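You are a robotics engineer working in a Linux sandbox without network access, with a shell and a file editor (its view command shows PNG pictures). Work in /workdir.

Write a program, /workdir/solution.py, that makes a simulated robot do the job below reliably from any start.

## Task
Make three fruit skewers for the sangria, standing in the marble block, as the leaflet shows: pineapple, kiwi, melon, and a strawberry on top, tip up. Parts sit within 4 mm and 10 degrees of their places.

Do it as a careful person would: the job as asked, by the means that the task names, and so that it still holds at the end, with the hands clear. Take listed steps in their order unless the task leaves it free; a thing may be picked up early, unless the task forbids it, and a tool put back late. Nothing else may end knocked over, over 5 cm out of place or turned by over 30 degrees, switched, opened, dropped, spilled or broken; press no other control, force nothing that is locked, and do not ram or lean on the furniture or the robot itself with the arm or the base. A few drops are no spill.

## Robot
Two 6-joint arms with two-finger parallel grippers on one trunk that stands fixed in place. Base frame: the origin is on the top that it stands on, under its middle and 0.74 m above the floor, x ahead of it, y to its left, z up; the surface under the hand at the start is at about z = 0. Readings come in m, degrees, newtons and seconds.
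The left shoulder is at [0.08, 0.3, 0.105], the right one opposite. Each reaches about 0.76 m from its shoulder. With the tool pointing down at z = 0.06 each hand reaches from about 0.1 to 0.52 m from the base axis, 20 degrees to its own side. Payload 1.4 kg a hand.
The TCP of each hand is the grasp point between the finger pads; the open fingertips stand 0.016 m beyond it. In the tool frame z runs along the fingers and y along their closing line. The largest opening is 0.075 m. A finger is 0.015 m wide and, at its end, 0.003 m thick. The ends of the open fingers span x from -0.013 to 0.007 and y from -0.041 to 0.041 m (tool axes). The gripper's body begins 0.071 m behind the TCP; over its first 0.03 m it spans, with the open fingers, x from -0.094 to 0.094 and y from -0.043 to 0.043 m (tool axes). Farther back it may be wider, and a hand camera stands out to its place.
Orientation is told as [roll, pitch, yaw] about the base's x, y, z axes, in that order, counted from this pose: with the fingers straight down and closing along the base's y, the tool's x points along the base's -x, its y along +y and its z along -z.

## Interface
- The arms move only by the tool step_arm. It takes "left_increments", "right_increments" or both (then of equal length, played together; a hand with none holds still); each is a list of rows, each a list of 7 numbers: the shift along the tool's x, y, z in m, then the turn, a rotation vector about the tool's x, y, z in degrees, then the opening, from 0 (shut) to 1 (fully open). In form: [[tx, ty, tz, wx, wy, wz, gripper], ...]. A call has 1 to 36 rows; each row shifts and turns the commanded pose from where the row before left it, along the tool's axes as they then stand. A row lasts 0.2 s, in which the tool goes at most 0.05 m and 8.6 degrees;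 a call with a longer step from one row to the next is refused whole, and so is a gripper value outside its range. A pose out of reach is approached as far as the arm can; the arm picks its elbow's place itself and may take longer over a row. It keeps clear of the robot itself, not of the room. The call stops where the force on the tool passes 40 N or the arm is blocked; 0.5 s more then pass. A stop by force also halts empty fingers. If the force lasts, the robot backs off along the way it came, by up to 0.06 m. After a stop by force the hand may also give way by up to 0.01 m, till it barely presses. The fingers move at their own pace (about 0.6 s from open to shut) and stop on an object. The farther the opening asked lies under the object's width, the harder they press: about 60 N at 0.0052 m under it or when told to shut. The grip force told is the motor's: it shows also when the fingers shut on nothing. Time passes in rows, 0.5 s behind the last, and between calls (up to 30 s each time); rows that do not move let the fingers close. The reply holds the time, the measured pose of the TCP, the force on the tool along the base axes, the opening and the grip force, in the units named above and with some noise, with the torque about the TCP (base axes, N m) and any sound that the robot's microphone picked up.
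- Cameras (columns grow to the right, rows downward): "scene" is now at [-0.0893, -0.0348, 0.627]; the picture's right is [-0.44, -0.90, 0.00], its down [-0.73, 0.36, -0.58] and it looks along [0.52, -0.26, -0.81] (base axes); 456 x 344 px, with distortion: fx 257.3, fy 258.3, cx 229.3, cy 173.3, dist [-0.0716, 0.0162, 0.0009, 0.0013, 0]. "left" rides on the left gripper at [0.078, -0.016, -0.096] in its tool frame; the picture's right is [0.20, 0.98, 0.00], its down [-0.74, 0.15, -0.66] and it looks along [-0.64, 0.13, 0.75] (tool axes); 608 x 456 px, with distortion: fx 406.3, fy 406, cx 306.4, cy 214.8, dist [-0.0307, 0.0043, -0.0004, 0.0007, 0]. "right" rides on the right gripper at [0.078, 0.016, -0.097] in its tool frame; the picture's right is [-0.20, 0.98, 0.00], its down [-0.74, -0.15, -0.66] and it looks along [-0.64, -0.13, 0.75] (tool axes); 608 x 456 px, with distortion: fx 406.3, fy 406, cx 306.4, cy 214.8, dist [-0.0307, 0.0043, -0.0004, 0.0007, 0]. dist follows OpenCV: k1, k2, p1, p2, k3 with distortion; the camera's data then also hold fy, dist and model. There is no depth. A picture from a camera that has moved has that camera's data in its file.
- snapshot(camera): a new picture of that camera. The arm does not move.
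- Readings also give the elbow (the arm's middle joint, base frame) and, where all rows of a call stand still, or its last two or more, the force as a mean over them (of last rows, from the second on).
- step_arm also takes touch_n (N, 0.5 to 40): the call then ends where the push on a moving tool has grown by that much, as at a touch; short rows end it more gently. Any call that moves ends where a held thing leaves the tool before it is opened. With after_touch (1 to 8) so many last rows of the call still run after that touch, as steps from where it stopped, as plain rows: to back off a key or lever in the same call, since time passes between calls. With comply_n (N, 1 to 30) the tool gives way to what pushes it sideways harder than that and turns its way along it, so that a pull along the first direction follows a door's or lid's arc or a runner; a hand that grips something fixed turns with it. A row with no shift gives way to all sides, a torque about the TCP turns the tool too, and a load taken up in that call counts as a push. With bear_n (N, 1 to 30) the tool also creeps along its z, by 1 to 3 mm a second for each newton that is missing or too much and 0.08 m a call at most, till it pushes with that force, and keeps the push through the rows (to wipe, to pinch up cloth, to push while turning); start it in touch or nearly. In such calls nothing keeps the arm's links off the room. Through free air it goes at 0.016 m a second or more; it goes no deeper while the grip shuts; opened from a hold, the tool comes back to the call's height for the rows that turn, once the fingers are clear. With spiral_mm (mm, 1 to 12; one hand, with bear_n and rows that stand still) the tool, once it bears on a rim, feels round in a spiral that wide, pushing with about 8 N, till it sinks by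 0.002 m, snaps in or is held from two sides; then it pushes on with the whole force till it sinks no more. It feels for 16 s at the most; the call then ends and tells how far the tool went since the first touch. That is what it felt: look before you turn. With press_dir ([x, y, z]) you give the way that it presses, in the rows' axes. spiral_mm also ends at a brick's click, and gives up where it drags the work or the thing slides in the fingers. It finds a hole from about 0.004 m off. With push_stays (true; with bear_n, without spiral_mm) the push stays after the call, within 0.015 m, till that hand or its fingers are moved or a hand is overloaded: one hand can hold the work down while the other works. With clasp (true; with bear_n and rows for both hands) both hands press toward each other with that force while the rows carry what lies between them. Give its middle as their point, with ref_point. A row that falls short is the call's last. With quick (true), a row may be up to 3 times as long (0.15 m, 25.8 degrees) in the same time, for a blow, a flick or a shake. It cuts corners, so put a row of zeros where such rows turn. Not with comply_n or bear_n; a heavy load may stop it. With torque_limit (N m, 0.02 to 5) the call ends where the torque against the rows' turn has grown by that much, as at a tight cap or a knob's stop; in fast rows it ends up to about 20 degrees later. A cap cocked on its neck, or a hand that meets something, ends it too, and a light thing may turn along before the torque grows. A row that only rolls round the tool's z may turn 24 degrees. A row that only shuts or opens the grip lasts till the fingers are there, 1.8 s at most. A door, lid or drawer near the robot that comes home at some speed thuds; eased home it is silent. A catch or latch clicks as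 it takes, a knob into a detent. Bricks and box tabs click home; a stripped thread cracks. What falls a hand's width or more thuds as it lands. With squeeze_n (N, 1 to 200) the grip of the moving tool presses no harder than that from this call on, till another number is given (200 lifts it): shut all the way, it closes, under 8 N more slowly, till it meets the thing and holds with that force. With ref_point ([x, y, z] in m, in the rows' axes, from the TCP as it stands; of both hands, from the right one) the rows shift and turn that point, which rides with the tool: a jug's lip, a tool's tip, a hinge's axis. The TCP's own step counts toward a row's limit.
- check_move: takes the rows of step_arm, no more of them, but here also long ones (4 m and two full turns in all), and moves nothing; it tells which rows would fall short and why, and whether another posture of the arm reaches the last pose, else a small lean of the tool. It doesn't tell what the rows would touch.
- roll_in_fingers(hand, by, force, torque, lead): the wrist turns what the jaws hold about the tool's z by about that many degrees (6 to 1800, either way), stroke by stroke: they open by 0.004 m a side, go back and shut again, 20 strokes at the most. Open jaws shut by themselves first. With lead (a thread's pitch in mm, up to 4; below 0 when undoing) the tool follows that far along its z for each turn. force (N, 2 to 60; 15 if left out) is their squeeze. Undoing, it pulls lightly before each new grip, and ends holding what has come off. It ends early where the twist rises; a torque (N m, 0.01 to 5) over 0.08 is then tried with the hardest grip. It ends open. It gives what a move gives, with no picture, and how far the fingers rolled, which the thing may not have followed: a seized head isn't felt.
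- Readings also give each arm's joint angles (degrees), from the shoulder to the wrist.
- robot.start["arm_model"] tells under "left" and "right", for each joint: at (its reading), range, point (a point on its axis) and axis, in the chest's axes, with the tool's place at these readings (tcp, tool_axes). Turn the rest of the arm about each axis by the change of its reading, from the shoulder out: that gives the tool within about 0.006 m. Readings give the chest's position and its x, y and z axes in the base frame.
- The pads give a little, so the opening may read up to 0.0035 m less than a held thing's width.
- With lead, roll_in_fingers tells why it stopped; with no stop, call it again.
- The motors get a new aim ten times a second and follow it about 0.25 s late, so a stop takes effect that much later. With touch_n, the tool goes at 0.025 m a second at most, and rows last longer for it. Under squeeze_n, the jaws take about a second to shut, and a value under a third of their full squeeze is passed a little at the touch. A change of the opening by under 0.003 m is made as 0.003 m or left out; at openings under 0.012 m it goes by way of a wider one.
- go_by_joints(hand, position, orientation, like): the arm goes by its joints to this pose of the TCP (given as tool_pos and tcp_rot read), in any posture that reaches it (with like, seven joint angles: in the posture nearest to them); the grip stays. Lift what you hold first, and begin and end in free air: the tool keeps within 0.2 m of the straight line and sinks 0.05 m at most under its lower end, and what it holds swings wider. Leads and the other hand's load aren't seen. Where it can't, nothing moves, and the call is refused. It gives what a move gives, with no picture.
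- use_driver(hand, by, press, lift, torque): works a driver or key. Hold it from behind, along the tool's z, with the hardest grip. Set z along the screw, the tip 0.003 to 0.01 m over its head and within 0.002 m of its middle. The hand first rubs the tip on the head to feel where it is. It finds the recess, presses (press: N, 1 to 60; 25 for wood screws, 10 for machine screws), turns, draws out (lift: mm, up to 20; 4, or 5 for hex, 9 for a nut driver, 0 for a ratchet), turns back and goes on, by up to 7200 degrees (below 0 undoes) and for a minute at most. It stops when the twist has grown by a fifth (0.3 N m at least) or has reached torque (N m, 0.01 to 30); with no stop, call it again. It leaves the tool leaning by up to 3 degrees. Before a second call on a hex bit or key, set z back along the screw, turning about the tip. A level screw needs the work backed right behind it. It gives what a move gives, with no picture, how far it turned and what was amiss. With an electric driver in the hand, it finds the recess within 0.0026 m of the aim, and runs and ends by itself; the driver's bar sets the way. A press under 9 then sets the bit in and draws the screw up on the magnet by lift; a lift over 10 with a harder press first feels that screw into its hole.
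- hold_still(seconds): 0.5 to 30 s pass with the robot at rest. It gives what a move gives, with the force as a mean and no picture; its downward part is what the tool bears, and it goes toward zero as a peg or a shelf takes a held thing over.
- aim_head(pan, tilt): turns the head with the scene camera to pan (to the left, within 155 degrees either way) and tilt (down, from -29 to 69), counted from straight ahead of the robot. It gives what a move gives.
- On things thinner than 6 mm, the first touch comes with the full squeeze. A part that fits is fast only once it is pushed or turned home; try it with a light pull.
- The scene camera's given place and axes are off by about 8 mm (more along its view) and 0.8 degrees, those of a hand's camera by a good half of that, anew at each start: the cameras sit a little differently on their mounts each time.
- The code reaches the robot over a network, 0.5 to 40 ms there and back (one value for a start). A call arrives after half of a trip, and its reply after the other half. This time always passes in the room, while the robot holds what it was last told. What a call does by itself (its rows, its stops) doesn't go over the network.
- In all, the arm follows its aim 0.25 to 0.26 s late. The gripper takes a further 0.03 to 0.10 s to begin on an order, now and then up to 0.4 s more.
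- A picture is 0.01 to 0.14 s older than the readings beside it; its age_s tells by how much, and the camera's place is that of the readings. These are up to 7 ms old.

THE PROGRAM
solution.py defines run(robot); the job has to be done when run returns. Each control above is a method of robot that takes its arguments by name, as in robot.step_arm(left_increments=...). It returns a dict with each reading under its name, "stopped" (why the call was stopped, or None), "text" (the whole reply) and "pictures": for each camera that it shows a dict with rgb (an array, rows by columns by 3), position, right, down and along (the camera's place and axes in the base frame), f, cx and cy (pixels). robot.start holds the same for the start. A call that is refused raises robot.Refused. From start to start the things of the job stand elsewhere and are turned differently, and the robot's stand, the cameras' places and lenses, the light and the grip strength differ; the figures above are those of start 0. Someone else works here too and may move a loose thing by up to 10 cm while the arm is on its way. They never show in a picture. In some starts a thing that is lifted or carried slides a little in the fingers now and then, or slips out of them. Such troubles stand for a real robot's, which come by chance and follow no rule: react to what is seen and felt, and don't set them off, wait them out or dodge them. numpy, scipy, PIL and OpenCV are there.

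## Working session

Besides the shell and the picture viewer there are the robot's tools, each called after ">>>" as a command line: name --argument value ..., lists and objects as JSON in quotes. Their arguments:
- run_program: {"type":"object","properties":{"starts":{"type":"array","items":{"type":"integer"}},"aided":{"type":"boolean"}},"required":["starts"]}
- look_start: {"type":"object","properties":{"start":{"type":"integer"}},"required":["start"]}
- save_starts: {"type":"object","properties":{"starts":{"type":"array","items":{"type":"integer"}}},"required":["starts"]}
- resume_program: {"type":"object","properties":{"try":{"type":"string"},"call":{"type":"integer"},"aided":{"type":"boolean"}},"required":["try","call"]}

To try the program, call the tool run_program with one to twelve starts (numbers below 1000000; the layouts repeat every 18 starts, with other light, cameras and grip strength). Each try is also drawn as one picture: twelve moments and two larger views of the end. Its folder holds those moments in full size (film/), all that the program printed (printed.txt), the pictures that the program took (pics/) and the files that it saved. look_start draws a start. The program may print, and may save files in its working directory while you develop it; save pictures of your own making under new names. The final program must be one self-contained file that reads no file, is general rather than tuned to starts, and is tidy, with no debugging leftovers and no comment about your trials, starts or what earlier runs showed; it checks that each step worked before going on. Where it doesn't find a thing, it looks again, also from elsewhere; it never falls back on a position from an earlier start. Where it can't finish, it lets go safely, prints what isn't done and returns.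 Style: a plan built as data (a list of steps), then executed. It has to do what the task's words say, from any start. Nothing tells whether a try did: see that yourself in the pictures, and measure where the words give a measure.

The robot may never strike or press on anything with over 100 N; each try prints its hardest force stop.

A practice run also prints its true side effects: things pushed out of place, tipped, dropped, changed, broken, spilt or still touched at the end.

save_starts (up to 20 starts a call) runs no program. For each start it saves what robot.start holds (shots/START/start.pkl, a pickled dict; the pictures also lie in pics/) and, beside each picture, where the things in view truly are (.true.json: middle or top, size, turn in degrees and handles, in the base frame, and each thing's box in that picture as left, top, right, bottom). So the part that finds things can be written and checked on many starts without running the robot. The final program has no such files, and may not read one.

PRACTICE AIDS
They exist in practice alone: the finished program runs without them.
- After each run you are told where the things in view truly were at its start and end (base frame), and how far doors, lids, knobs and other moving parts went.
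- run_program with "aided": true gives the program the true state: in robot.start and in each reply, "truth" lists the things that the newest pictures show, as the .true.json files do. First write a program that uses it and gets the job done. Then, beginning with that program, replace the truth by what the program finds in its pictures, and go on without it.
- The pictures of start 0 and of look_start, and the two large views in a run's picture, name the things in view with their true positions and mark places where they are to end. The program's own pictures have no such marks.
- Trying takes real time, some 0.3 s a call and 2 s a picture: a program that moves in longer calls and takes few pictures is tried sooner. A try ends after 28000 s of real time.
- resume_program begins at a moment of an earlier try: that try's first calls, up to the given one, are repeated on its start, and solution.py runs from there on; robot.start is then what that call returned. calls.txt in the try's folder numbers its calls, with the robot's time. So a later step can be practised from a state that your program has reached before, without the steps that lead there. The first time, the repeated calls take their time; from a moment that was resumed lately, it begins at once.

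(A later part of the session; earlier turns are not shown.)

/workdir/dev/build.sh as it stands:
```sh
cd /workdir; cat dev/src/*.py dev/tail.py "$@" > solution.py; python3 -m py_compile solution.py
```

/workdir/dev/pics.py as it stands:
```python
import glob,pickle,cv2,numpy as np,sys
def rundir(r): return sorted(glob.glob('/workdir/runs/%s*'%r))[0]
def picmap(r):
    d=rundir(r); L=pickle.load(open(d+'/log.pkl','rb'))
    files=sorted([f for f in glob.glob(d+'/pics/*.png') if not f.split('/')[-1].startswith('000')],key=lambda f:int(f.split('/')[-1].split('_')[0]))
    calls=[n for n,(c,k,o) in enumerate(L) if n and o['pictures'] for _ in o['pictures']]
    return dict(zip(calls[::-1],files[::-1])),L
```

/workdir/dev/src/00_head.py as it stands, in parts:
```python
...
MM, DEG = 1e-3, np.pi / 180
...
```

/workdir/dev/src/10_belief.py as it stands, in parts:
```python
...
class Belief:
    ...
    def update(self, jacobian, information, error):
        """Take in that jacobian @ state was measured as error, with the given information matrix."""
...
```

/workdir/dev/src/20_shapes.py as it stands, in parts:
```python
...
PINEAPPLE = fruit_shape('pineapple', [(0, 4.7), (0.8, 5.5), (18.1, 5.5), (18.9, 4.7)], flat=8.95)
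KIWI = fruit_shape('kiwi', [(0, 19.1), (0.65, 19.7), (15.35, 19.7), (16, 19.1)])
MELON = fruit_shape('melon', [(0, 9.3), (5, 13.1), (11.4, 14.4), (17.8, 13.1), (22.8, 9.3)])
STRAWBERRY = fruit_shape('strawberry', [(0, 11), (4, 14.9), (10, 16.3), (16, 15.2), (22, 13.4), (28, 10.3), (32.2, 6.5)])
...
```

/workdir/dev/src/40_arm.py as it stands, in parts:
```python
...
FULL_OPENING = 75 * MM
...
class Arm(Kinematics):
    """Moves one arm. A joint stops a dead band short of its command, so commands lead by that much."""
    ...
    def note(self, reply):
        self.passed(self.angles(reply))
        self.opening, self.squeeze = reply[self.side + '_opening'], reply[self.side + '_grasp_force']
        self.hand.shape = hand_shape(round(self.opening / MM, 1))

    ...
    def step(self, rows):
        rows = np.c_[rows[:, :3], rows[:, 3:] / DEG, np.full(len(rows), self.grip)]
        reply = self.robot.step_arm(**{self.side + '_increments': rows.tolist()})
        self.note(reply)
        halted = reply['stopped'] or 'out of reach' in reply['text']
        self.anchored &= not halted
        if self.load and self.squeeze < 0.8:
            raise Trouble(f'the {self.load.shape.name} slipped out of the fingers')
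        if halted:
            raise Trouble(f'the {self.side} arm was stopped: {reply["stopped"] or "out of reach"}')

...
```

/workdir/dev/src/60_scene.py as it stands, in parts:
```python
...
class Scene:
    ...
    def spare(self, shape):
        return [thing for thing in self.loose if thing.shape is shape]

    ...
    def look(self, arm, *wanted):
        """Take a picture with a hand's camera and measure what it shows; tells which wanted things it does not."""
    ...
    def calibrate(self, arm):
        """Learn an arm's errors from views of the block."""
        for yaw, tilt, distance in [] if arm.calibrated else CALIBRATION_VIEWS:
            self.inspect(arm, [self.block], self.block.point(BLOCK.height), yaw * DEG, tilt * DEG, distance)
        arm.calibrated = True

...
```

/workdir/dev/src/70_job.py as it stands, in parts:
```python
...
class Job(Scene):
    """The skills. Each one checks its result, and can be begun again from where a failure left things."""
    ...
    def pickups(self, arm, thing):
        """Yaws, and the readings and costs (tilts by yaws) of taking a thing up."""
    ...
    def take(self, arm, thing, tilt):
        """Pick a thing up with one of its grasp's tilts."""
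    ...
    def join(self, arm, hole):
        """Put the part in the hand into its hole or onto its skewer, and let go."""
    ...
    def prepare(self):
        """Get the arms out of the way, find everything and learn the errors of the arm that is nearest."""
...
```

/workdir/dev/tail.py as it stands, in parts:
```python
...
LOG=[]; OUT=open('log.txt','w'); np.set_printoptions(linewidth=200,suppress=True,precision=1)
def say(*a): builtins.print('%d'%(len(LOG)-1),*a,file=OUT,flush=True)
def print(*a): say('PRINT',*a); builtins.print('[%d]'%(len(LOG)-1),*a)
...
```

```bash
cd /workdir; for r in 0 3 14; do echo "== $r"; grep -n "pinch\|STOPPED\|PRINT\|choose" runs/014_start$r/log.txt | cut -c1-170; done
```

```text
== 0
40:39 choose skewer hole 2 right at [ 442. -278.    6.] tilt 1 t=124s
45:45 pinch [(2.7, 59.9)]
58:62 choose skewer hole 1 right at [ 441. -333.    6.] tilt 1 t=165s
63:67 pinch [(2.7, 60.6)]
92:106 choose skewer hole 0 right at [ 440. -387.    6.] tilt 0 t=233s
97:115 pinch [(2.7, 59.9)]
110:129 choose pineapple hole 2 right at [192. -26.   5.] tilt 2 t=284s
115:134 pinch [(28.5, 3.8)]
128:147 choose pineapple hole 1 right at [ 184. -101.    5.] tilt 2 t=328s
133:153 pinch [(27.3, 9.4)]
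146:170 choose pineapple hole 0 right at [ 268. -577.    5.] tilt 3 t=377s
151:180 pinch [(28.1, 4.4)]
164:194 choose kiwi hole 2 right at [ 406. -538.    5.] tilt 3 t=425s
169:199 pinch [(37.8, 3.9)]
182:215 choose kiwi hole 1 right at [ 337. -558.    6.] tilt 2 t=470s
187:222 STOPPED stopped in row 1 (right hand): the held thing left the tool; the commanded pose is now the measured one
188:222 PRINT kiwi 2: the right arm was stopped: stopped in row 1 (right hand): the held thing left the tool; the commanded pose is now the measured one
189:222 choose kiwi hole 1 right at [ 337. -558.    6.] tilt 2 t=481s
194:228 STOPPED stopped in row 1 (right hand): the held thing left the tool; the commanded pose is now the measured one
195:228 PRINT kiwi 2: the right arm was stopped: stopped in row 1 (right hand): the held thing left the tool; the commanded pose is now the measured one
196:228 choose kiwi hole 1 right at [ 337. -558.    6.] tilt 2 t=491s
201:238 STOPPED stopped in row 1 (right hand): the held thing left the tool; the commanded pose is now the measured one
202:238 PRINT kiwi 2: the right arm was stopped: stopped in row 1 (right hand): the held thing left the tool; the commanded pose is now the measured one
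203:238 choose kiwi hole 1 right at [ 338. -556.    6.] tilt 2 t=503s
208:249 pinch [(37.8, 4.7)]
221:262 choose kiwi hole 0 right at [335. -42.   5.] tilt 2 t=545s
228:281 pinch [(37.8, 0.1), (36.7, 0.1), (35.9, 0.1)]
230:283 PRINT kiwi 3: the fingers missed the kiwi
231:283 choose kiwi hole 0 right at [335. -42.   5.] tilt 2 t=572s
234:286 PRINT kiwi 3: the kiwi is not where it was thought to be
238:288 choose kiwi hole 0 right at [318. -69.   5.] tilt 2 t=579s
243:298 STOPPED stopped in row 1 (right hand): the held thing left the tool; the commanded pose is now the measured one
244:298 PRINT kiwi 3: the right arm was stopped: stopped in row 1 (right hand): the held thing left the tool; the commanded pose is now the measured one
245:298 choose kiwi hole 0 right at [318. -69.   5.] tilt 2 t=591s
250:306 pinch [(37.8, 4.7)]
263:321 choose melon hole 2 right at [263. -33.   6.] tilt 2 t=636s
268:328 pinch [(26.9, 52.3)]
272:331 PRINT melon 1: the melon is not where it was thought to be
274:344 PRINT melon 1: the block is nowhere to be seen
277:346 PRINT melon 1: the melon is not where it was thought to be
279:360 PRINT melon 1: the block is nowhere to be seen
291:376 choose melon hole 1 right at [ 327. -117.    5.] tilt 2 t=784s
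296:383 pinch [(28.5, 1.1), (26.9, 57.5)]
297:384 STOPPED stopped in row 1 (right hand): the held thing left the tool; the commanded pose is now the measured one
298:384 PRINT melon 2: the right arm was stopped: stopped in row 1 (right hand): the held thing left the tool; the commanded pose is now the measured one
310:403 choose melon hole 0 right at [ 289. -651.    5.] tilt 3 t=847s
315:410 pinch [(27.7, 13.5)]
328:426 choose strawberry hole 2 right at [ 255. -109.    5.] tilt 2 t=889s
333:431 STOPPED stopped in row 1 (right hand): the held thing left the tool; the commanded pose is now the measured one
334:431 PRINT strawberry 1: the right arm was stopped: stopped in row 1 (right hand): the held thing left the tool; the commanded pose is now the measured one
335:431 choose strawberry hole 2 right at [ 255. -109.    5.] tilt 2 t=899s
338:435 PRINT strawberry 1: the strawberry is not where it was thought to be
339:435 choose strawberry hole 2 right at [ 426. -611.    5.] tilt 2 t=903s
344:445 pinch [(30.4, 4.0)]
357:457 choose strawberry hole 1 right at [ 357. -631.    5.] tilt 3 t=954s
362:462 STOPPED stopped in row 1 (right hand): the held thing left the tool; the commanded pose is now the measured one
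363:462 PRINT strawberry 2: the right arm was stopped: stopped in row 1 (right hand): the held thing left the tool; the commanded pose is now the measured one
364:462 choose strawberry hole 1 right at [ 357. -631.    5.] tilt 3 t=964s
369:475 pinch [(30.8, 4.2)]
373:478 PRINT strawberry 2: the strawberry is not where it was thought to be
432:538 PRINT strawberry 3: no strawberry is to be found
444:559 PRINT strawberry 3: the holder is nowhere to be seen
476:581 PRINT strawberry 3: no strawberry is to be found
507:615 PRINT strawberry 3: no strawberry is to be found
539:636 PRINT strawberry 3: no strawberry is to be found
540:636 PRINT Not done: strawberry 3
== 3
46:48 choose skewer hole 0 right at [ 379. -135.    6.] tilt 1 t=153s
51:54 pinch [(2.7, 57.8)]
64:70 choose skewer hole 1 right at [376. -80.   6.] tilt 1 t=196s
69:75 pinch [(2.7, 57.9)]
82:88 choose skewer hole 2 right at [373. -25.   6.] tilt 1 t=235s
87:94 pinch [(3.0, 57.6)]
100:108 choose pineapple hole 0 right at [ 239. -273.    5.] tilt 2 t=272s
105:113 STOPPED stopped in row 1 (right hand): the held thing left the tool; the commanded pose is now the measured one
106:113 PRINT pineapple 1: the right arm was stopped: stopped in row 1 (right hand): the held thing left the tool; the commanded pose is now the measured one
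107:113 choose pineapple hole 0 right at [ 239. -274.    5.] tilt 2 t=287s
112:120 pinch [(28.1, 3.9)]
125:134 choose pineapple hole 1 left at [212. 298.   5.] tilt 2 t=333s
131:142 pinch [(27.3, 9.9)]
144:159 choose pineapple hole 2 right at [177. 230.   5.] tilt 2 t=395s
150:175 pinch [(27.3, 9.3)]
163:189 choose kiwi hole 0 right at [ 380. -247.    5.] tilt 2 t=469s
168:194 STOPPED stopped in row 1 (right hand): the held thing left the tool; the commanded pose is now the measured one
169:194 PRINT kiwi 1: the right arm was stopped: stopped in row 1 (right hand): the held thing left the tool; the commanded pose is now the measured one
170:194 choose kiwi hole 0 right at [ 380. -247.    5.] tilt 2 t=481s
175:201 pinch [(37.5, 3.6)]
177:203 STOPPED stopped in row 15 (right hand): the held thing left the tool; the commanded pose is now the measured one
178:203 PRINT kiwi 1: the right arm was stopped: stopped in row 15 (right hand): the held thing left the tool; the commanded pose is now the measured one
190:216 choose kiwi hole 1 right at [ 309. -260.    6.] tilt 2 t=523s
195:221 STOPPED stopped in row 1 (right hand): the held thing left the tool; the commanded pose is now the measured one
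196:221 PRINT kiwi 2: the right arm was stopped: stopped in row 1 (right hand): the held thing left the tool; the commanded pose is now the measured one
197:221 choose kiwi hole 1 right at [ 309. -260.    6.] tilt 2 t=534s
202:228 STOPPED stopped in row 1 (right hand): the held thing left the tool; the commanded pose is now the measured one
203:228 PRINT kiwi 2: the right arm was stopped: stopped in row 1 (right hand): the held thing left the tool; the commanded pose is now the measured one
204:228 choose kiwi hole 1 right at [ 309. -260.    6.] tilt 2 t=544s
209:235 STOPPED stopped in row 1 (right hand): the held thing left the tool; the commanded pose is now the measured one
210:235 PRINT kiwi 2: the right arm was stopped: stopped in row 1 (right hand): the held thing left the tool; the commanded pose is now the measured one
211:235 choose kiwi hole 1 right at [ 309. -260.    6.] tilt 2 t=553s
216:241 pinch [(37.8, 4.8)]
229:255 choose kiwi hole 2 left at [340. 231.   5.] tilt 2 t=599s
237:267 STOPPED stopped in row 1 (left hand): the held thing left the tool; the commanded pose is now the measured one
238:267 PRINT kiwi 3: the left arm was stopped: stopped in row 1 (left hand): the held thing left the tool; the commanded pose is now the measured one
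239:267 choose kiwi hole 2 left at [340. 231.   5.] tilt 2 t=627s
242:271 PRINT kiwi 3: the kiwi is not where it was thought to be
273:291 PRINT kiwi 3: no kiwi is to be found
303:312 PRINT kiwi 3: no kiwi is to be found
319:322 choose kiwi hole 2 left at [340. 230.   5.] tilt 2 t=742s
322:325 PRINT kiwi 3: the kiwi is not where it was thought to be
323:325 PRINT Not done: kiwi 3
== 14
29:29 choose skewer hole 2 left at [478. 178.   6.] tilt 1 t=84s
34:37 pinch [(2.7, 56.7)]
47:51 choose skewer hole 1 left at [473. 122.   6.] tilt 2 t=126s
52:56 pinch [(2.7, 57.1)]
65:74 choose skewer hole 0 left at [468.  67.   6.] tilt 2 t=165s
70:80 pinch [(2.7, 57.2)]
83:94 choose pineapple hole 2 left at [ 294. -133.    5.] tilt 3 t=198s
88:102 pinch [(28.5, 3.9)]
101:114 choose pineapple hole 1 left at [223. 315.   5.] tilt 2 t=240s
106:120 pinch [(28.1, 3.4)]
119:133 choose pineapple hole 0 left at [193. 384.   5.] tilt 2 t=291s
124:139 STOPPED stopped in row 1 (left hand): the held thing left the tool; the commanded pose is now the measured one
125:139 PRINT pineapple 3: the left arm was stopped: stopped in row 1 (left hand): the held thing left the tool; the commanded pose is now the measured one
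126:139 choose pineapple hole 0 left at [193. 384.   5.] tilt 2 t=307s
131:145 pinch [(28.1, 3.9)]
144:158 choose kiwi hole 2 left at [325. 441.   5.] tilt 2 t=356s
149:164 pinch [(37.8, 4.7)]
162:184 choose kiwi hole 1 left at [ 364. -120.    5.] tilt 3 t=411s
167:193 STOPPED stopped in row 1 (left hand): the held thing left the tool; the commanded pose is now the measured one
168:193 PRINT kiwi 2: the left arm was stopped: stopped in row 1 (left hand): the held thing left the tool; the commanded pose is now the measured one
169:193 choose kiwi hole 1 left at [ 365. -120.    5.] tilt 3 t=426s
174:200 pinch [(37.8, 3.2)]
187:214 choose kiwi hole 0 left at [ 435. -108.    5.] tilt 3 t=472s
192:220 STOPPED stopped in row 1 (left hand): the held thing left the tool; the commanded pose is now the measured one
193:220 PRINT kiwi 3: the left arm was stopped: stopped in row 1 (left hand): the held thing left the tool; the commanded pose is now the measured one
194:220 choose kiwi hole 0 left at [ 436. -108.    5.] tilt 3 t=485s
199:234 pinch [(37.8, 4.0)]
212:249 choose melon hole 2 left at [356. 371.   5.] tilt 2 t=531s
217:258 pinch [(28.5, 2.7)]
230:270 choose melon hole 1 left at [ 306. -208.    5.] tilt 3 t=568s
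235:279 STOPPED stopped in row 1 (left hand): the held thing left the tool; the commanded pose is now the measured one
236:279 PRINT melon 2: the left arm was stopped: stopped in row 1 (left hand): the held thing left the tool; the commanded pose is now the measured one
237:279 choose melon hole 1 left at [ 306. -208.    5.] tilt 3 t=582s
242:289 STOPPED stopped in row 1 (left hand): the held thing left the tool; the commanded pose is now the measured one
243:289 PRINT melon 2: the left arm was stopped: stopped in row 1 (left hand): the held thing left the tool; the commanded pose is now the measured one
244:289 choose melon hole 1 left at [ 307. -208.    5.] tilt 3 t=600s
249:299 STOPPED stopped in row 1 (left hand): the held thing left the tool; the commanded pose is now the measured one
250:299 PRINT melon 2: the left arm was stopped: stopped in row 1 (left hand): the held thing left the tool; the commanded pose is now the measured one
251:299 choose melon hole 1 left at [ 306. -208.    5.] tilt 3 t=612s
256:313 pinch [(26.9, 52.6)]
269:327 choose melon hole 0 left at [259. 412.   6.] tilt 2 t=667s
274:336 pinch [(27.7, 13.0)]
287:351 choose strawberry hole 2 left at [289. 343.   5.] tilt 2 t=720s
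292:356 pinch [(30.4, 5.5)]
305:369 choose strawberry hole 1 left at [ 377. -196.    5.] tilt 4 t=770s
310:382 STOPPED stopped in row 1 (left hand): the held thing left the tool; the commanded pose is now the measured one
311:382 PRINT strawberry 2: the left arm was stopped: stopped in row 1 (left hand): the held thing left the tool; the commanded pose is now the measured one
312:382 choose strawberry hole 1 left at [ 377. -196.    5.] tilt 4 t=788s
315:386 PRINT strawberry 2: the strawberry is not where it was thought to be
316:386 choose strawberry hole 1 left at [ 448. -184.    5.] tilt 5 t=794s
321:395 STOPPED stopped in row 1 (left hand): the held thing left the tool; the commanded pose is now the measured one
322:395 PRINT strawberry 2: the left arm was stopped: stopped in row 1 (left hand): the held thing left the tool; the commanded pose is now the measured one
323:395 choose strawberry hole 1 left at [ 448. -184.    5.] tilt 5 t=806s
328:404 pinch [(30.4, 3.9)]
385:462 PRINT strawberry 3: no strawberry is to be found
403:478 PRINT strawberry 3: the left arm was stopped: out of reach
437:513 PRINT strawberry 3: no strawberry is to be found
468:539 PRINT strawberry 3: no strawberry is to be found
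500:570 PRINT strawberry 3: no strawberry is to be found
501:570 PRINT Not done: strawberry 3
```

```bash
cd /workdir; sed -n 328,376p runs/014_start0/log.txt | cut -c1-200; python3 dev/sheet.py 014_start0 3 0.8 428-435 470-478
```

```text
426 choose strawberry hole 2 right at [ 255. -109.    5.] tilt 2 t=889s
428   move r 1 legs to [ 45. -20. 128.  46.  89.   2.] [ 230. -135.   92.] off [0.6 0.9 2.2] F [0.4, -1.5, 2.3]
429   look r bl hid| st 0.92/87 p0.8 c1 | 
430   move r 1 legs to [ 45.  -8. 136.  26.  89.   2.] [ 251. -111.   26.] off [ 1.5 -1.6 -0.6] F [0.7, -0.8, 1.3]
430 settle 0 calls, left [ 1.4 -1.5 -0.6]
431 STOPPED stopped in row 1 (right hand): the held thing left the tool; the commanded pose is now the measured one
431 PRINT strawberry 1: the right arm was stopped: stopped in row 1 (right hand): the held thing left the tool; the commanded pose is now the measured one
431 choose strawberry hole 2 right at [ 255. -109.    5.] tilt 2 t=899s
434   move r 1 legs to [ 45. -20. 128.  46.  89.   2.] [ 229. -134.   93.] off [-0.1  1.2  0.3] F [0.7, 1.8, -1.3]
435   look r bl hid| st 0.42/40 p0.5 c6 st? 0.45/43 p0.5 c16 st? 0.49/47 p0.5 c16 X| 
435 PRINT strawberry 1: the strawberry is not where it was thought to be
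435 choose strawberry hole 2 right at [ 426. -611.    5.] tilt 2 t=903s
437   move r 3 legs to [-42.  29.  75.  53.  81. -19.] [ 392. -601.   94.] off [ 2.1 -0.4  0.9] F [-1.1, 0.5, 0.4]
438   look r bl hid| st 0.96/90 p0.5 c0 | st 0.91/71 p0.6 c3 | 
439   move r 1 legs to [-40.  37.  77.  42.  81. -18.] [ 421. -609.   22.] off [ 1.7 -1.1  3.1] F [-1.8, 0.6, 2.1]
444 settle 5 calls, left [-0.9 -2.4  0.2]
445 pinch [(30.4, 4.0)]
446   move r 1 legs to [-40.  37.  68.  53.  81. -19.] [ 425. -608.   71.] off [-1.1 -0.2 -1.5] F [-0.3, -0.1, -3.6]
447   move r 2 legs to [-17.  -4.  91.  68.  90.   2.] [ 339. -393.  196.] off [ 3.8 -1.3  4.1] F [-4.7, 0.7, -3.2]
448   look r st 0.79/81 p0.6 c5 | sk 0.90/55 c0 | bl hid| me 0.93/52 p0.4 c2 | st 0.97/56 p0.6 c1 | H[0.5 0.  0.2] -28
449   move r 1 legs to [-17.  -8.  98.  61.  90.   2.] [ 343. -394.  195.] off [-0.3  0.  -1. ] F [5.1, -0.8, 4.0]
449 settle 0 calls, left [-0.4  0.1 -0.6]
450   look r st 0.74/77 p0.6 c1 | sk 0.94/73 c0 | bl hid| st 0.89/34 p0.5 c0 | H[0.5 0.  0.3] -28
451   move r 1 legs to [-17.  -9. 101.  58.  90.   2.] [ 343. -395.  183.] off [-0.6  1.  -0.1] F [1.9, -1.4, 2.2]
452   look r st 0.74/77 p0.6 c0 | sk 0.89/55 c10 | bl hid| me 0.91/50 p0.3 c4 | st 0.91/31 p0.6 c0 | H[0.5 0.1 0.3] -29
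453   move r 1 legs to [-17. -11. 113.  48.  90.   2.] [ 343. -394.  137.] off [-0.4 -0.2 -0.2] F [2.3, -1.3, 1.6]
455   move r 1 legs to [-17. -17. 110.  57.  90.   3.] [ 313. -385.  170.] off [ 0.3  0.7 -0.9] F [1.5, -1.3, -2.2]
456   move r 1 legs to [-20. -23. 104.  77.  84. -13.] [ 244. -366.  203.] off [-1.5  0.5  0.4] F [1.7, 0.7, 0.6]
457   look r sk 0.80/24 c2 | bl 0.99/116 c0 | st 0.89/55 p0.7 c1 | me 1.00/50 p0.6 c3 | me 1.00/59 p0.6 c0 | sk 0.84/52 c0 | ki 0.94/51 p1.0 c3 | 
457 choose strawberry hole 1 right at [ 357. -631.    5.] tilt 3 t=954s
459   move r 1 legs to [-47.  12. 102.  35.  90.   2.] [ 329. -601.   89.] off [0.7 1.5 1.1] F [0.1, 0.1, 0.0]
460   look r bl hid| st 0.90/86 p0.6 c1 | 
461   move r 1 legs to [-47.  23. 101.  24.  90.   2.] [ 354. -627.   26.] off [-0.  -0.9 -0.5] F [-1.3, 2.0, 0.4]
461 settle 0 calls, left [ 0.1 -0.6 -0.8]
462 STOPPED stopped in row 1 (right hand): the held thing left the tool; the commanded pose is now the measured one
462 PRINT strawberry 2: the right arm was stopped: stopped in row 1 (right hand): the held thing left the tool; the commanded pose is now the measured one
462 choose strawberry hole 1 right at [ 357. -631.    5.] tilt 3 t=964s
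465   move r 1 legs to [-47.  12. 101.  35.  90.   2.] [ 328. -598.   85.] off [ 1.  -2.1  4.6] F [1.3, -1.4, -0.8]
466   look r bl hid| st 0.93/87 p0.5 c4 | 
467   move r 1 legs to [-47.  23. 101.  24.  90.   2.] [ 356. -627.   26.] off [-0.5  0.3 -0.3] F [-3.1, 4.6, -0.6]
474 settle 7 calls, left [ 0.3 -0.8 -0.3]
475 pinch [(30.8, 4.2)]
476   move r 1 legs to [-47.  21.  94.  35.  90.   2.] [ 352. -625.   69.] off [ 1.3 -1.5  0.4] F [0.7, -0.3, -2.3]
477   move r 2 legs to [ -3. -15. 102.  62.  90.   2.] [ 327. -322.  199.] off [2.  0.6 1.4] F [3.5, -1.4, 2.2]
478   look r st 0.52/52 p0.9 c25 st? 0.46/46 p0.7 c15 st? 0.53/54 p0.7 c4 X| sk 0.89/73 c1 | bl hid| st 0.82/71 p0.8 c1 | me 0.88/29 p0.5 c3 | sk 0.88/29 c0 | ki 0.76/28 p0.4 c2 | H[-0.5  0.   0.5] -2
478 PRINT strawberry 2: the strawberry is not where it was thought to be
480   move r 2 legs to [-128.   22.   57.   72.   90.    0.] [-206. -626.  211.] off [-2.7 -1.   4.3] F [-3.1, -6.1, 3.5]
486 survey [ 322.3 -314.5] [ 426.  -322.2]
487   move r 1 legs to [ 21. -45. 128.  65. 104.  25.] [ 210. -272.  151.] off [0.5 0.7 0.6] F [1.2, -2.2, 2.4]
```

View /workdir/v/a.png

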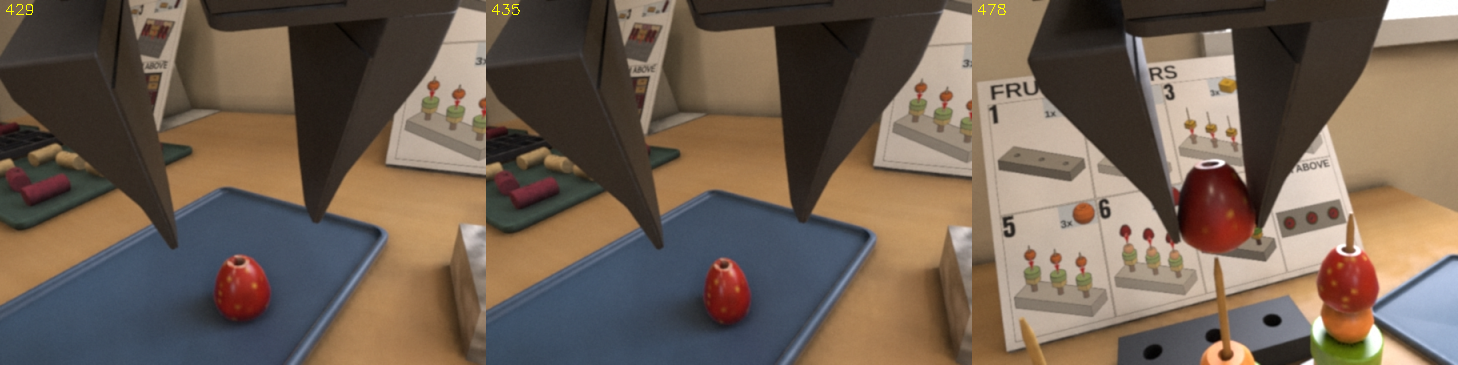

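```bash
cd /workdir; cat > dev/x_grip.py <<'EOF'

def _run(robot):
    job=Job(robot); job.prepare()
    F=[1,2,4]; cur={}
    def pinch(arm,width,force):
        f=cur['f']; w=cur['w']; out=[]
        def row(g,n=1,**k):
            t0=LOG[-1][2]['clock']
            o=robot.step_arm(**{arm.side+'_increments':[[0]*6+[g]]*n},**k); arm.note(o); arm.grip=g
            return '%.1f/%.1f%s(%.1fs)'%(o[arm.side+'_opening']/MM,o[arm.side+'_grasp_force'],'S' if o['stopped'] else '',o['clock']-t0)
        for t in range(4):
            s=row(0,squeeze_n=f)+' '+row(0,4)
            if t==0: say('text',LOG[-2][2]['text'][:400].replace('\n',' '))
            s+=' -> '+row((w+(0.022 if t%2 else 0.010))/FULL_OPENING,**({} if t<2 else dict(squeeze_n=200)))
            out.append(s)
        print(cur['n'],f,' | '.join(out))
        return False
    Arm.pinch=pinch
    for shape in (STRAWBERRY,KIWI,PINEAPPLE,MELON):
        for k,thing in enumerate(job.spare(shape)[:3 if shape in (STRAWBERRY,KIWI) else 2]):
            cur.update(f=F[k],w=shape.width,n=shape.name[:2])
            try:
                opts=[(job.pickups(a,thing)[2].min(1)+3*(not a.calibrated)) for a in job.arms]
                s,t=np.unravel_index(np.argmin(opts),np.shape(opts)); arm=job.arms[s]
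                job.calibrate(arm)
                job.take(arm,thing,t)
            except Trouble as e:
                say(e)
                if 'missed' in str(e): job.look(arm,thing)
EOF
bash dev/build.sh dev/x_grip.py
```

```text
(no output)
```

>>> run_program --starts '[0,8,14]' --aided true

```text
start 0: the program ran to its end; ended at 363 s after 245 calls; force stops 0; side effects: none; picture: runs/015_start0/film.png
truly, at the start (base frame, m): marble skewer block middle [0.341, -0.313, 0.016], turned 100.0 degrees; skewer middle [0.448, -0.267, 0.086], turned -90.0 degrees; pineapple chunk middle [0.192, -0.02, 0.015], turned 92.0 degrees; kiwi round middle [0.349, -0.55, 0.013], turned 97.0 degrees; melon ball middle [0.329, -0.108, 0.017], turned 58.0 degrees; hulled strawberry middle [0.371, -0.623, 0.021], turned 63.0 degrees; skewer middle [0.448, -0.322, 0.086], turned -90.0 degrees; pineapple chunk middle [0.186, -0.096, 0.015], turned 24.0 degrees; kiwi round middle [0.418, -0.529, 0.013], turned 29.0 degrees; melon ball middle [0.264, -0.027, 0.017], turned -10.0 degrees; hulled strawberry middle [0.44, -0.602, 0.021], turned -5.0 degrees; skewer middle [0.448, -0.377, 0.086], turned -90.0 degrees; pineapple chunk middle [0.28, -0.571, 0.015], turned -22.0 degrees; kiwi round middle [0.336, -0.033, 0.013], turned -61.0 degrees; melon ball middle [0.302, -0.643, 0.017], turned -56.0 degrees; hulled strawberry middle [0.257, -0.102, 0.021], turned -95.0 degrees
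truly, at the end (base frame, m): marble skewer block middle [0.341, -0.313, 0.016], turned 100.0 degrees; pineapple chunk middle [0.192, -0.02, 0.015], turned 93.0 degrees; melon ball middle [0.329, -0.108, 0.017], turned 59.0 degrees; pineapple chunk middle [0.186, -0.096, 0.015], turned 26.0 degrees; melon ball middle [0.264, -0.027, 0.017], turned -10.0 degrees; kiwi round middle [0.336, -0.033, 0.013], turned -62.0 degrees; melon ball middle [0.302, -0.643, 0.017], turned -56.0 degrees; hulled strawberry middle [0.257, -0.102, 0.021], turned -95.0 degrees; fruit plate middle [0.261, -0.064, 0.006], turned -95.0 degrees; wine-dyed cork middle [0.283, 0.184, 0.016], turned 89.0 degrees; pale cork middle [0.355, 0.184, 0.016], turned 0.0 degrees; wine-dyed cork middle [0.427, 0.184, 0.016], turned 94.0 degrees; wine-dyed cork middle [0.283, 0.26, 0.016], turned -15.0 degrees; pale cork middle [0.355, 0.26, 0.016], turned 0.0 degrees; cork tray middle [0.355, 0.26, 0.006], turned -90.0 degrees; drying rack middle [0.448, -0.322, 0.013], turned -90.0 degrees
[46] st 1 30.8/5.1(2.4s) 30.8/5.0(1.3s) -> 42.9/0.0(0.8s) | 30.8/5.3(1.6s) 30.8/5.1(1.3s) -> 55.0/0.0(0.9s) | 30.8/5.3(2.1s) 30.8/4.5(1.3s) -> 42.5/0.1(0.9s) | 29.6/3.9(1.9s) 29.6/5.3(1.8s) -> 54.6/0.1(0.9s)
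[72] st 2 30.4/5.6(2.1s) 30.4/6.0(1.3s) -> 42.5/0.0(0.9s) | 31.2/3.9(1.4s) 31.2/3.4(1.3s) -> 54.2/0.1(0.9s) | 30.8/4.4(2.3s) 30.8/4.5(1.3s) -> 42.9/0.0(0.7s) | 31.6/2.8(1.3s) 31.6/2.8(1.3s) -> 54.6/0.0(0.9s)
[93] st 4 30.4/5.2(2.3s) 30.4/5.2(1.4s) -> 42.5/0.1(1.5s) | 30.4/4.7(1.5s) 30.4/5.2(1.3s) -> 54.6/0.0(0.9s) | 31.2/3.5(2.3s) 31.2/3.5(1.3s) -> 42.1/0.1(1.0s) | 30.8/4.5(1.3s) 30.8/3.8(1.2s) -> 55.0/0.0(1.0s)
[114] ki 1 37.4/5.0(2.3s) 37.4/5.0(1.3s) -> 49.5/0.0(0.9s) | 38.2/3.3(1.5s) 38.2/3.2(1.3s) -> 61.2/0.1(0.9s) | 37.8/3.4(2.3s) 37.8/4.4(1.3s) -> 49.9/0.0(0.9s) | 38.2/2.8(1.3s) 38.2/2.9(1.3s) -> 61.2/0.0(1.0s)
[134] ki 2 37.4/5.2(2.3s) 37.4/5.4(1.3s) -> 49.5/0.1(0.9s) | 37.4/4.5(1.3s) 37.4/4.8(1.3s) -> 61.2/0.1(0.9s) | 37.4/4.5(2.1s) 37.4/5.1(1.4s) -> 49.1/0.1(0.9s) | 37.1/4.9(1.3s) 37.4/4.5(1.3s) -> 61.2/0.1(0.9s)
[156] ki 4 37.8/4.1(2.3s) 37.8/4.5(1.3s) -> 49.1/0.0(0.9s) | 37.4/6.7(1.5s) 37.4/7.3(1.3s) -> 61.2/0.1(0.9s) | 38.2/3.9(2.3s) 38.2/3.7(1.3s) -> 49.1/0.0(0.9s) | 37.8/4.5(1.6s) 37.8/4.2(1.3s) -> 61.6/0.0(0.9s)
[177] pi 1 27.3/13.2(2.1s) 27.7/6.1(1.3s) -> 38.6/0.1(0.7s) | 28.9/0.7(1.3s) 28.9/0.7(1.3s) -> 50.7/0.1(0.9s) | 26.9/20.9(2.3s) 28.1/6.1(1.3s) -> 39.0/0.1(0.9s) | 27.3/23.3(1.5s) 27.7/5.5(1.8s) -> 50.7/0.1(0.9s)
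[197] pi 2 26.9/21.0(2.3s) 28.1/5.9(1.3s) -> 39.0/0.1(0.9s) | 27.7/6.2(2.1s) 27.7/6.7(1.3s) -> 50.7/0.0(0.9s) | 27.3/8.8(2.1s) 27.7/6.2(1.3s) -> 38.6/0.0(0.9s) | 28.9/2.0(1.3s) 28.9/1.8(1.3s) -> 51.1/0.1(0.9s)
[220] me 1 28.1/6.1(2.8s) 28.1/6.1(1.3s) -> 39.0/0.1(0.7s) | 28.1/6.0(2.1s) 28.1/6.2(1.8s) -> 51.1/0.0(0.9s) | 28.1/6.3(2.9s) 28.1/6.0(1.9s) -> 39.0/0.0(0.7s) | 28.1/6.1(2.0s) 28.1/5.6(1.3s) -> 51.1/0.0(0.9s)
[242] me 2 28.5/6.6(2.9s) 28.5/6.3(1.3s) -> 39.4/0.0(0.9s) | 28.1/6.2(2.0s) 28.1/7.2(1.3s) -> 51.1/0.2(0.9s) | 28.1/6.0(2.9s) 28.1/6.5(1.3s) -> 39.4/0.1(0.9s) | 28.1/6.3(2.1s) 28.1/6.3(1.3s) -> 51.1/0.0(0.9s)

start 8: the program ran to its end; ended at 401 s after 260 calls; force stops 0; side effects: none; picture: runs/015_start8/film.png
truly, at the start (base frame, m): marble skewer block middle [0.266, -0.315, 0.016], turned -47.0 degrees; skewer middle [0.444, -0.277, 0.086], turned -78.0 degrees; pineapple chunk middle [0.314, -0.057, 0.015], turned 103.0 degrees; kiwi round middle [0.269, -0.511, 0.013], turned 87.0 degrees; melon ball middle [0.465, -0.116, 0.017], turned 69.0 degrees; hulled strawberry middle [0.278, -0.586, 0.021], turned 53.0 degrees; skewer middle [0.454, -0.331, 0.086], turned -77.0 degrees; pineapple chunk middle [0.322, -0.132, 0.015], turned 35.0 degrees; kiwi round middle [0.341, -0.503, 0.013], turned 19.0 degrees; melon ball middle [0.385, -0.049, 0.017], turned 1.0 degrees; hulled strawberry middle [0.349, -0.578, 0.021], turned -15.0 degrees; skewer middle [0.466, -0.385, 0.086], turned -78.0 degrees; pineapple chunk middle [0.198, -0.519, 0.015], turned -32.0 degrees; kiwi round middle [0.457, -0.041, 0.013], turned -50.0 degrees; melon ball middle [0.206, -0.595, 0.017], turned -66.0 degrees; hulled strawberry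 middle [0.394, -0.124, 0.021], turned -84.0 degrees
truly, at the end (base frame, m): marble skewer block middle [0.266, -0.315, 0.016], turned -47.0 degrees; skewer middle [0.444, -0.277, 0.086], turned -78.0 degrees; pineapple chunk middle [0.314, -0.057, 0.015], turned 104.0 degrees; kiwi round middle [0.27, -0.51, 0.013], turned 87.0 degrees; melon ball middle [0.465, -0.116, 0.017], turned 69.0 degrees; hulled strawberry middle [0.278, -0.586, 0.021], turned 53.0 degrees; skewer middle [0.454, -0.331, 0.086], turned -77.0 degrees; pineapple chunk middle [0.323, -0.132, 0.015], turned 35.0 degrees; kiwi round middle [0.34, -0.504, 0.013], turned 19.0 degrees; melon ball middle [0.386, -0.049, 0.017], turned 1.0 degrees; hulled strawberry middle [0.35, -0.577, 0.021], turned -16.0 degrees; skewer middle [0.466, -0.385, 0.086], turned -78.0 degrees; pineapple chunk middle [0.198, -0.519, 0.015], turned -32.0 degrees; kiwi round middle [0.458, -0.039, 0.013], turned -49.0 degrees; melon ball middle [0.206, -0.595, 0.017], turned -66.0 degrees; hulled strawberry middle [0.394, -0.123, 0.021], turned -83.0 degrees
[48] st 1 31.3/1.8(2.3s) 31.3/2.4(1.4s) -> 42.5/0.1(0.9s) | 30.4/5.5(1.6s) 30.4/5.4(1.3s) -> 54.2/0.1(0.9s) | 30.4/5.6(2.3s) 30.4/5.4(1.4s) -> 42.2/0.1(0.9s) | 30.4/5.0(1.5s) 30.4/5.3(1.4s) -> 54.2/0.2(0.9s)
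[70] st 2 31.0/4.5(2.3s) 31.0/4.1(1.4s) -> 43.1/0.0(0.9s) | 31.6/2.6(1.5s) 31.6/2.8(1.4s) -> 54.6/0.1(0.9s) | 30.7/5.7(2.3s) 30.7/5.9(1.4s) -> 42.8/0.0(0.9s) | 31.3/3.4(1.5s) 31.3/3.2(1.4s) -> 54.2/0.1(0.9s)
[92] st 4 31.0/3.4(2.3s) 31.0/3.2(1.3s) -> 43.1/0.1(1.0s) | 30.7/3.8(1.5s) 30.7/3.2(1.3s) -> 54.6/0.1(1.0s) | 30.4/4.2(2.3s) 30.4/4.5(1.3s) -> 42.5/0.1(1.0s) | 30.4/4.4(1.5s) 30.4/4.7(1.3s) -> 54.6/0.0(1.0s)
[120] ki 1 37.5/10.7(2.2s) 35.7/5.5(2.0s) -> 49.9/0.0(0.9s) | 37.2/2.5(1.6s) 37.2/2.5(1.3s) -> 61.1/0.0(1.3s) | 37.5/1.2(2.4s) 37.5/1.4(1.3s) -> 49.6/0.1(0.9s) | 37.8/1.1(1.4s) 37.8/0.9(1.3s) -> 61.7/0.1(0.9s)
[148] ki 2 37.5/4.1(2.4s) 37.5/4.5(1.3s) -> 49.6/0.0(0.9s) | 37.2/4.4(1.6s) 37.2/4.5(1.3s) -> 61.4/0.1(0.9s) | 37.2/4.8(2.4s) 37.2/4.9(1.3s) -> 49.3/0.0(0.9s) | 37.2/5.0(1.6s) 37.2/5.1(1.3s) -> 61.1/0.1(0.9s)
[169] ki 4 37.8/3.2(2.3s) 37.8/3.7(1.3s) -> 49.9/0.0(1.0s) | 37.5/3.9(1.5s) 37.5/3.9(1.3s) -> 61.4/0.0(1.0s) | 37.2/4.2(2.3s) 37.2/4.7(1.3s) -> 49.3/0.1(1.0s) | 37.2/5.2(1.5s) 37.2/5.0(1.3s) -> 61.1/0.1(1.0s)
[196] pi 1 27.0/19.7(2.9s) 27.6/6.1(1.3s) -> 38.4/0.0(0.7s) | 28.8/0.8(1.4s) 28.8/0.5(1.3s) -> 50.8/0.0(0.9s) | 27.6/5.1(2.2s) 27.6/5.7(1.3s) -> 38.7/0.2(0.9s) | 27.6/5.5(1.4s) 27.6/5.1(1.3s) -> 50.5/0.0(1.0s)
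[216] pi 2 28.8/1.6(2.1s) 28.8/1.3(1.3s) -> 38.7/0.0(0.8s) | 27.6/6.0(2.1s) 27.9/6.3(1.3s) -> 50.8/0.0(0.9s) | 27.6/6.1(2.9s) 27.9/6.5(1.3s) -> 38.7/0.0(1.1s) | 27.6/8.3(2.1s) 27.9/6.2(1.3s) -> 50.8/0.0(0.9s)
[235] me 1 28.8/0.8(2.2s) 28.8/0.9(1.3s) -> 38.7/0.0(0.9s) | 28.2/5.4(2.1s) 28.2/5.8(1.8s) -> 50.2/0.1(1.0s) | 28.8/2.3(2.1s) 28.8/2.4(1.3s) -> 38.7/0.0(0.9s) | 28.8/1.0(1.4s) 28.8/1.0(1.3s) -> 50.8/0.1(0.9s)
[257] me 2 27.9/6.1(2.1s) 27.9/5.9(1.3s) -> 39.1/0.1(1.0s) | 27.9/6.0(2.0s) 27.9/6.2(1.3s) -> 51.2/0.0(1.1s) | 27.9/6.3(2.9s) 27.9/5.8(1.3s) -> 39.1/0.0(0.9s) | 27.9/5.5(1.4s) 27.9/5.7(1.3s) -> 51.2/0.1(1.0s)

start 14: the program ran to its end; ended at 548 s after 279 calls; force stops 0; side effects: none; picture: runs/015_start14/film.png
truly, at the start (base frame, m): marble skewer block middle [0.299, 0.183, 0.016], turned 178.0 degrees; skewer middle [0.487, 0.174, 0.086], turned -96.0 degrees; kiwi round middle [0.37, -0.12, 0.013], turned 89.0 degrees; melon ball middle [0.366, 0.37, 0.017], turned 86.0 degrees; hulled strawberry middle [0.381, -0.196, 0.021], turned 55.0 degrees; skewer middle [0.482, 0.12, 0.086], turned -96.0 degrees; pineapple chunk middle [0.233, 0.314, 0.015], turned 52.0 degrees; kiwi round middle [0.441, -0.11, 0.013], turned 21.0 degrees; hulled strawberry middle [0.452, -0.185, 0.021], turned -13.0 degrees; skewer middle [0.476, 0.065, 0.086], turned -96.0 degrees; pineapple chunk middle [0.298, -0.131, 0.015], turned -30.0 degrees; kiwi round middle [0.336, 0.44, 0.013], turned -33.0 degrees; melon ball middle [0.31, -0.206, 0.017], turned -64.0 degrees; hulled strawberry middle [0.299, 0.342, 0.021], turned -67.0 degrees; fruit plate middle [0.284, 0.377, 0.006], turned -67.0 degrees; fruit plate middle [0.375, -0.158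, 0.006], turned -81.0 degrees
truly, at the end (base frame, m): marble skewer block middle [0.299, 0.183, 0.016], turned 178.0 degrees; skewer middle [0.487, 0.174, 0.086], turned -96.0 degrees; pineapple chunk middle [0.203, 0.384, 0.015], turned 120.0 degrees; kiwi round middle [0.369, -0.123, 0.013], turned 88.0 degrees; melon ball middle [0.366, 0.37, 0.017], turned 86.0 degrees; hulled strawberry middle [0.382, -0.196, 0.021], turned 54.0 degrees; skewer middle [0.482, 0.12, 0.086], turned -96.0 degrees; pineapple chunk middle [0.233, 0.314, 0.015], turned 52.0 degrees; kiwi round middle [0.441, -0.108, 0.013], turned 19.0 degrees; melon ball middle [0.27, 0.411, 0.017], turned 17.0 degrees; hulled strawberry middle [0.452, -0.184, 0.021], turned -15.0 degrees; skewer middle [0.476, 0.065, 0.086], turned -96.0 degrees; pineapple chunk middle [0.299, -0.133, 0.015], turned -30.0 degrees; kiwi round middle [0.337, 0.439, 0.013], turned -32.0 degrees; melon ball middle [0.31, -0.206, 0.017], turned -63.0 degrees; hulled strawberry middle [0.3, 0.34, 0.021], turned -66.0 degrees
[81] st 1 31.6/2.5(2.1s) 31.6/2.3(1.4s) -> 42.5/0.1(0.9s) | 29.6/5.5(1.9s) 30.0/6.3(1.3s) -> 55.0/0.1(1.0s) | 30.4/3.7(2.3s) 30.4/3.7(1.3s) -> 42.5/0.2(1.0s) | 30.0/4.2(1.5s) 30.0/4.0(1.3s) -> 54.2/0.1(1.0s)
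[101] st 2 30.8/2.9(2.3s) 30.8/3.4(1.4s) -> 42.9/0.1(0.9s) | 31.2/2.0(1.4s) 31.2/2.2(1.3s) -> 54.2/0.1(0.9s) | 30.8/3.0(2.2s) 30.8/3.3(1.3s) -> 42.9/0.1(1.0s) | 30.4/4.6(1.5s) 30.4/4.5(1.3s) -> 54.6/0.0(1.0s)
[122] st 4 31.6/3.3(2.3s) 31.6/2.9(1.4s) -> 42.5/0.0(0.7s) | 31.2/3.8(1.5s) 31.2/4.2(1.4s) -> 54.2/0.1(0.9s) | 30.4/5.8(2.3s) 30.4/5.6(1.4s) -> 42.5/0.1(0.9s) | 30.4/5.4(1.6s) 30.4/4.9(1.3s) -> 54.6/0.0(0.9s)
[143] ki 1 37.4/4.7(2.3s) 37.4/4.8(1.3s) -> 49.1/0.0(1.0s) | 37.8/3.2(1.3s) 37.8/3.2(1.4s) -> 61.6/0.0(0.9s) | 38.2/2.2(2.3s) 38.2/1.7(1.4s) -> 49.1/0.0(0.9s) | 37.8/2.8(1.6s) 37.8/3.7(1.3s) -> 61.6/0.0(0.9s)
[170] ki 2 37.8/1.7(2.3s) 37.8/2.3(1.4s) -> 49.1/0.0(0.9s) | 37.1/5.6(1.6s) 37.1/5.5(1.3s) -> 61.2/0.1(0.9s) | 37.1/5.1(2.4s) 37.1/5.4(1.3s) -> 49.1/0.1(0.9s) | 37.1/4.9(1.6s) 37.1/5.5(1.3s) -> 61.2/0.0(0.9s)
[190] ki 4 37.8/3.3(2.2s) 37.8/3.5(1.3s) -> 49.9/0.0(1.0s) | 37.4/4.5(1.5s) 37.4/4.0(1.3s) -> 61.6/0.1(1.0s) | 37.4/4.4(2.3s) 37.4/4.7(1.3s) -> 49.5/0.2(1.0s) | 37.4/5.4(1.5s) 37.4/4.9(1.3s) -> 61.2/0.1(1.0s)
[212] pi 1 28.1/4.5(2.3s) 28.1/4.2(1.4s) -> 39.0/0.0(0.9s) | 27.7/6.2(2.5s) 27.7/5.7(1.3s) -> 50.7/0.1(1.0s) | 28.9/1.3(2.1s) 28.9/0.9(1.4s) -> 39.0/0.0(0.9s) | 26.9/0.8(2.0s) 27.7/5.2(1.9s) -> 50.7/0.0(0.7s)
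[232] pi 2 27.7/5.8(2.2s) 27.7/5.6(1.3s) -> 38.6/0.0(0.9s) | 27.7/5.6(2.1s) 27.7/5.8(1.3s) -> 50.3/0.1(1.0s) | 26.9/7.2(3.0s) 27.3/6.1(1.4s) -> 39.4/0.1(0.9s) | 27.3/6.2(1.5s) 27.3/6.0(1.4s) -> 51.1/0.0(0.9s)
[255] me 1 27.7/20.7(2.2s) 28.1/5.6(1.3s) -> 39.0/0.1(0.9s) | 28.1/5.6(2.1s) 28.1/5.8(1.7s) -> 51.1/0.0(0.9s) | 28.1/5.0(2.9s) 28.1/5.9(2.2s) -> 39.0/0.1(0.9s) | 27.7/20.6(1.6s) 28.1/5.4(1.6s) -> 51.1/0.2(0.9s)
[276] me 2 28.1/4.8(2.4s) 28.1/4.6(1.3s) -> 39.0/0.0(0.9s) | 28.1/5.1(1.4s) 28.1/5.8(1.3s) -> 51.1/0.0(0.9s) | 28.1/7.0(2.9s) 28.1/6.6(1.3s) -> 39.0/0.1(1.0s) | 28.1/5.8(2.0s) 28.1/6.1(1.3s) -> 51.1/0.0(1.0s)
```

```bash
cd /workdir; grep -n "choose\|PRINT" runs/014_start8/log.txt | cut -c1-120 | head -20; sed -n 34,62p runs/014_start8/log.txt | cut -c1-180; python3 dev/sheet.py 014_start8 4 0.6 o 40-70
```

```text
32:30 choose skewer hole 2 right at [ 447. -332.    6.] tilt 2 t=93s
75:79 PRINT skewer 1: the skewer does not go on
102:106 PRINT skewer 1: the block is not where it was thought to be
133:140 PRINT skewer 1: the block is not where it was thought to be
162:179 PRINT skewer 1: the block is not where it was thought to be
191:230 PRINT skewer 1: the block is not where it was thought to be
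192:230 PRINT Not done: skewer 1
33   look r sk 0.92/237 c2 | bl hid| sk 0.92/170 c0 | sk 0.87/97 c1 | ho 0.99/271 c1 | 
34   move r 1 legs to [ -6.  18.  87.  56.  83. -16.] [ 441. -333.  107.] off [ 0.2 -0.6 -0.4] F [-5.4, -0.6, -2.1]
34 settle 0 calls, left [ 0.2 -0.9 -0.2]
35 pinch [(2.8, 57.6)]
36   move r 1 legs to [ -6.  19.  79.  64.  83. -15.] [ 442. -333.  138.] off [0.1 0.3 0.2] F [-5.1, 0.7, -2.5]
37   move r 2 legs to [-17.  -9. 106.  64.  88.  -0.] [ 305. -370.  152.] off [ 0.8  0.3 -0.2] F [1.1, -2.0, 1.7]
38   look r sk 0.90/220 c0 | bl 1.00/28 c0 | sk 0.90/191 c0 | ki 0.97/32 p0.8 c1 | sk 0.81/79 c0 | ki 0.98/82 p0.8 c1 | H[ 0.1  0.  -1.2] -18
39   move r 1 legs to [-17. -10. 111.  60.  88.  -1.] [ 307. -369.  135.] off [-0.7 -1.2  0.5] F [4.1, -1.7, 1.8]
40 settle 1 calls, left [-0.4 -0.   0.7]
41   look r sk 0.90/221 c1 | bl 0.97/31 c0 | sk 0.88/197 c0 | ki 0.97/84 p0.8 c0 | sk 0.79/54 c0 | ho 0.99/210 c2 | H[ 0.   0.  -1.3] -18
42   move r 1 legs to [-17. -10. 113.  57.  88.  -1.] [ 306. -369.  124.] off [0.  0.2 0.6] F [2.2, -0.7, 1.8]
43   look r sk 0.92/206 c0 | bl hid| sk 0.90/199 c8 | ki 0.95/84 p0.7 c1 | sk 0.83/45 c0 | ho 1.00/211 c2 | H[ 0.   0.  -1.4] -18
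44   move r 1 legs to [-17. -10. 109.  61.  88.  -2.] [ 306. -370.  140.] off [ 0.3 -0.2  1.2] F [-2.3, 0.9, -2.9]
45   look r sk 0.87/214 c0 | bl 1.00/31 c0 | sk 0.89/196 c0 | sk 0.78/62 c0 | ki 0.97/84 p0.8 c0 | ho 0.99/208 c1 | H[ 0.   0.1 -1.4] -18
46   move r 1 legs to [-17. -10. 110.  60.  88.  -1.] [ 309. -371.  135.] off [-0.5  0.3  0.6] F [-0.2, 0.0, 0.9]
46 settle 0 calls, left [-0.4 -0.   0.4]
47   look r sk 0.89/219 c0 | bl 1.00/29 c1 | sk 0.87/192 c0 | sk 0.80/69 c0 | ki 1.00/88 p0.8 c0 | ho 0.99/216 c1 | H[ 0.   0.1 -1.5] -18
48   move r 1 legs to [-17. -10. 113.  57.  88.  -0.] [ 308. -370.  131.] off [ 0.5 -0.7 -7.3] F [1.9, -1.3, 7.5]
49   look r sk 0.91/217 c0 | bl 1.00/22 c0 | sk 0.89/196 c0 | ki 0.97/85 p0.8 c0 | sk 0.86/75 c0 | ho 0.99/217 c0 | H[ 0.   0.1 -1.5] -18
50   move r 1 legs to [-17.  -9. 109.  61.  88.  -1.] [ 310. -371.  138.] off [-0.4  0.2  2.5] F [-3.2, 0.2, -2.0]
51   look r sk 0.86/211 c0 | bl 1.00/26 c0 | sk 0.88/192 c1 | sk 0.83/74 c0 | ki 0.99/86 p0.8 c0 | ho 1.00/217 c0 | H[ 0.   0.1 -1.5] -18
52   move r 1 legs to [-17. -11. 111.  60.  88.  -1.] [ 304. -371.  135.] off [-0.5  1.9 -0.3] F [2.9, -1.2, 2.8]
55 settle 3 calls, left [-0.1 -0.2 -1.2]
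56   look r sk 0.90/219 c0 | bl 1.00/30 c1 | sk 0.88/186 c1 | sk 0.82/78 c0 | ki 0.99/83 p0.7 c0 | ho 1.00/223 c1 | H[-0.   0.  -1.5] -18
57   move r 1 legs to [-17. -11. 114.  57.  88.  -1.] [ 305. -371.  126.] off [-1.8 -0.4 -2.1] F [1.2, -0.6, 2.4]
58   look r sk 0.91/206 c0 | bl hid| sk 0.86/185 c4 | ki 0.99/86 p0.7 c3 | sk 0.83/60 c1 | ho 0.99/214 c1 | H[ 0.   0.1 -1.5] -18
59   move r 1 legs to [-17. -11. 110.  61.  88.   1.] [ 302. -370.  142.] off [1.2 0.6 0.7] F [-0.9, 0.5, -2.2]
60   look r sk 0.91/221 c0 | bl 0.97/32 c1 | sk 0.90/194 c2 | sk 0.90/87 c1 | ki 0.99/82 p0.8 c0 | ho 0.99/218 c1 | H[ 0.   0.  -1.5] -18
61   move r 1 legs to [-17.  -9. 110.  60.  88.  -0.] [ 311. -371.  135.] off [-0.1 -0.7  0.2] F [-3.7, 0.5, -2.0]
```

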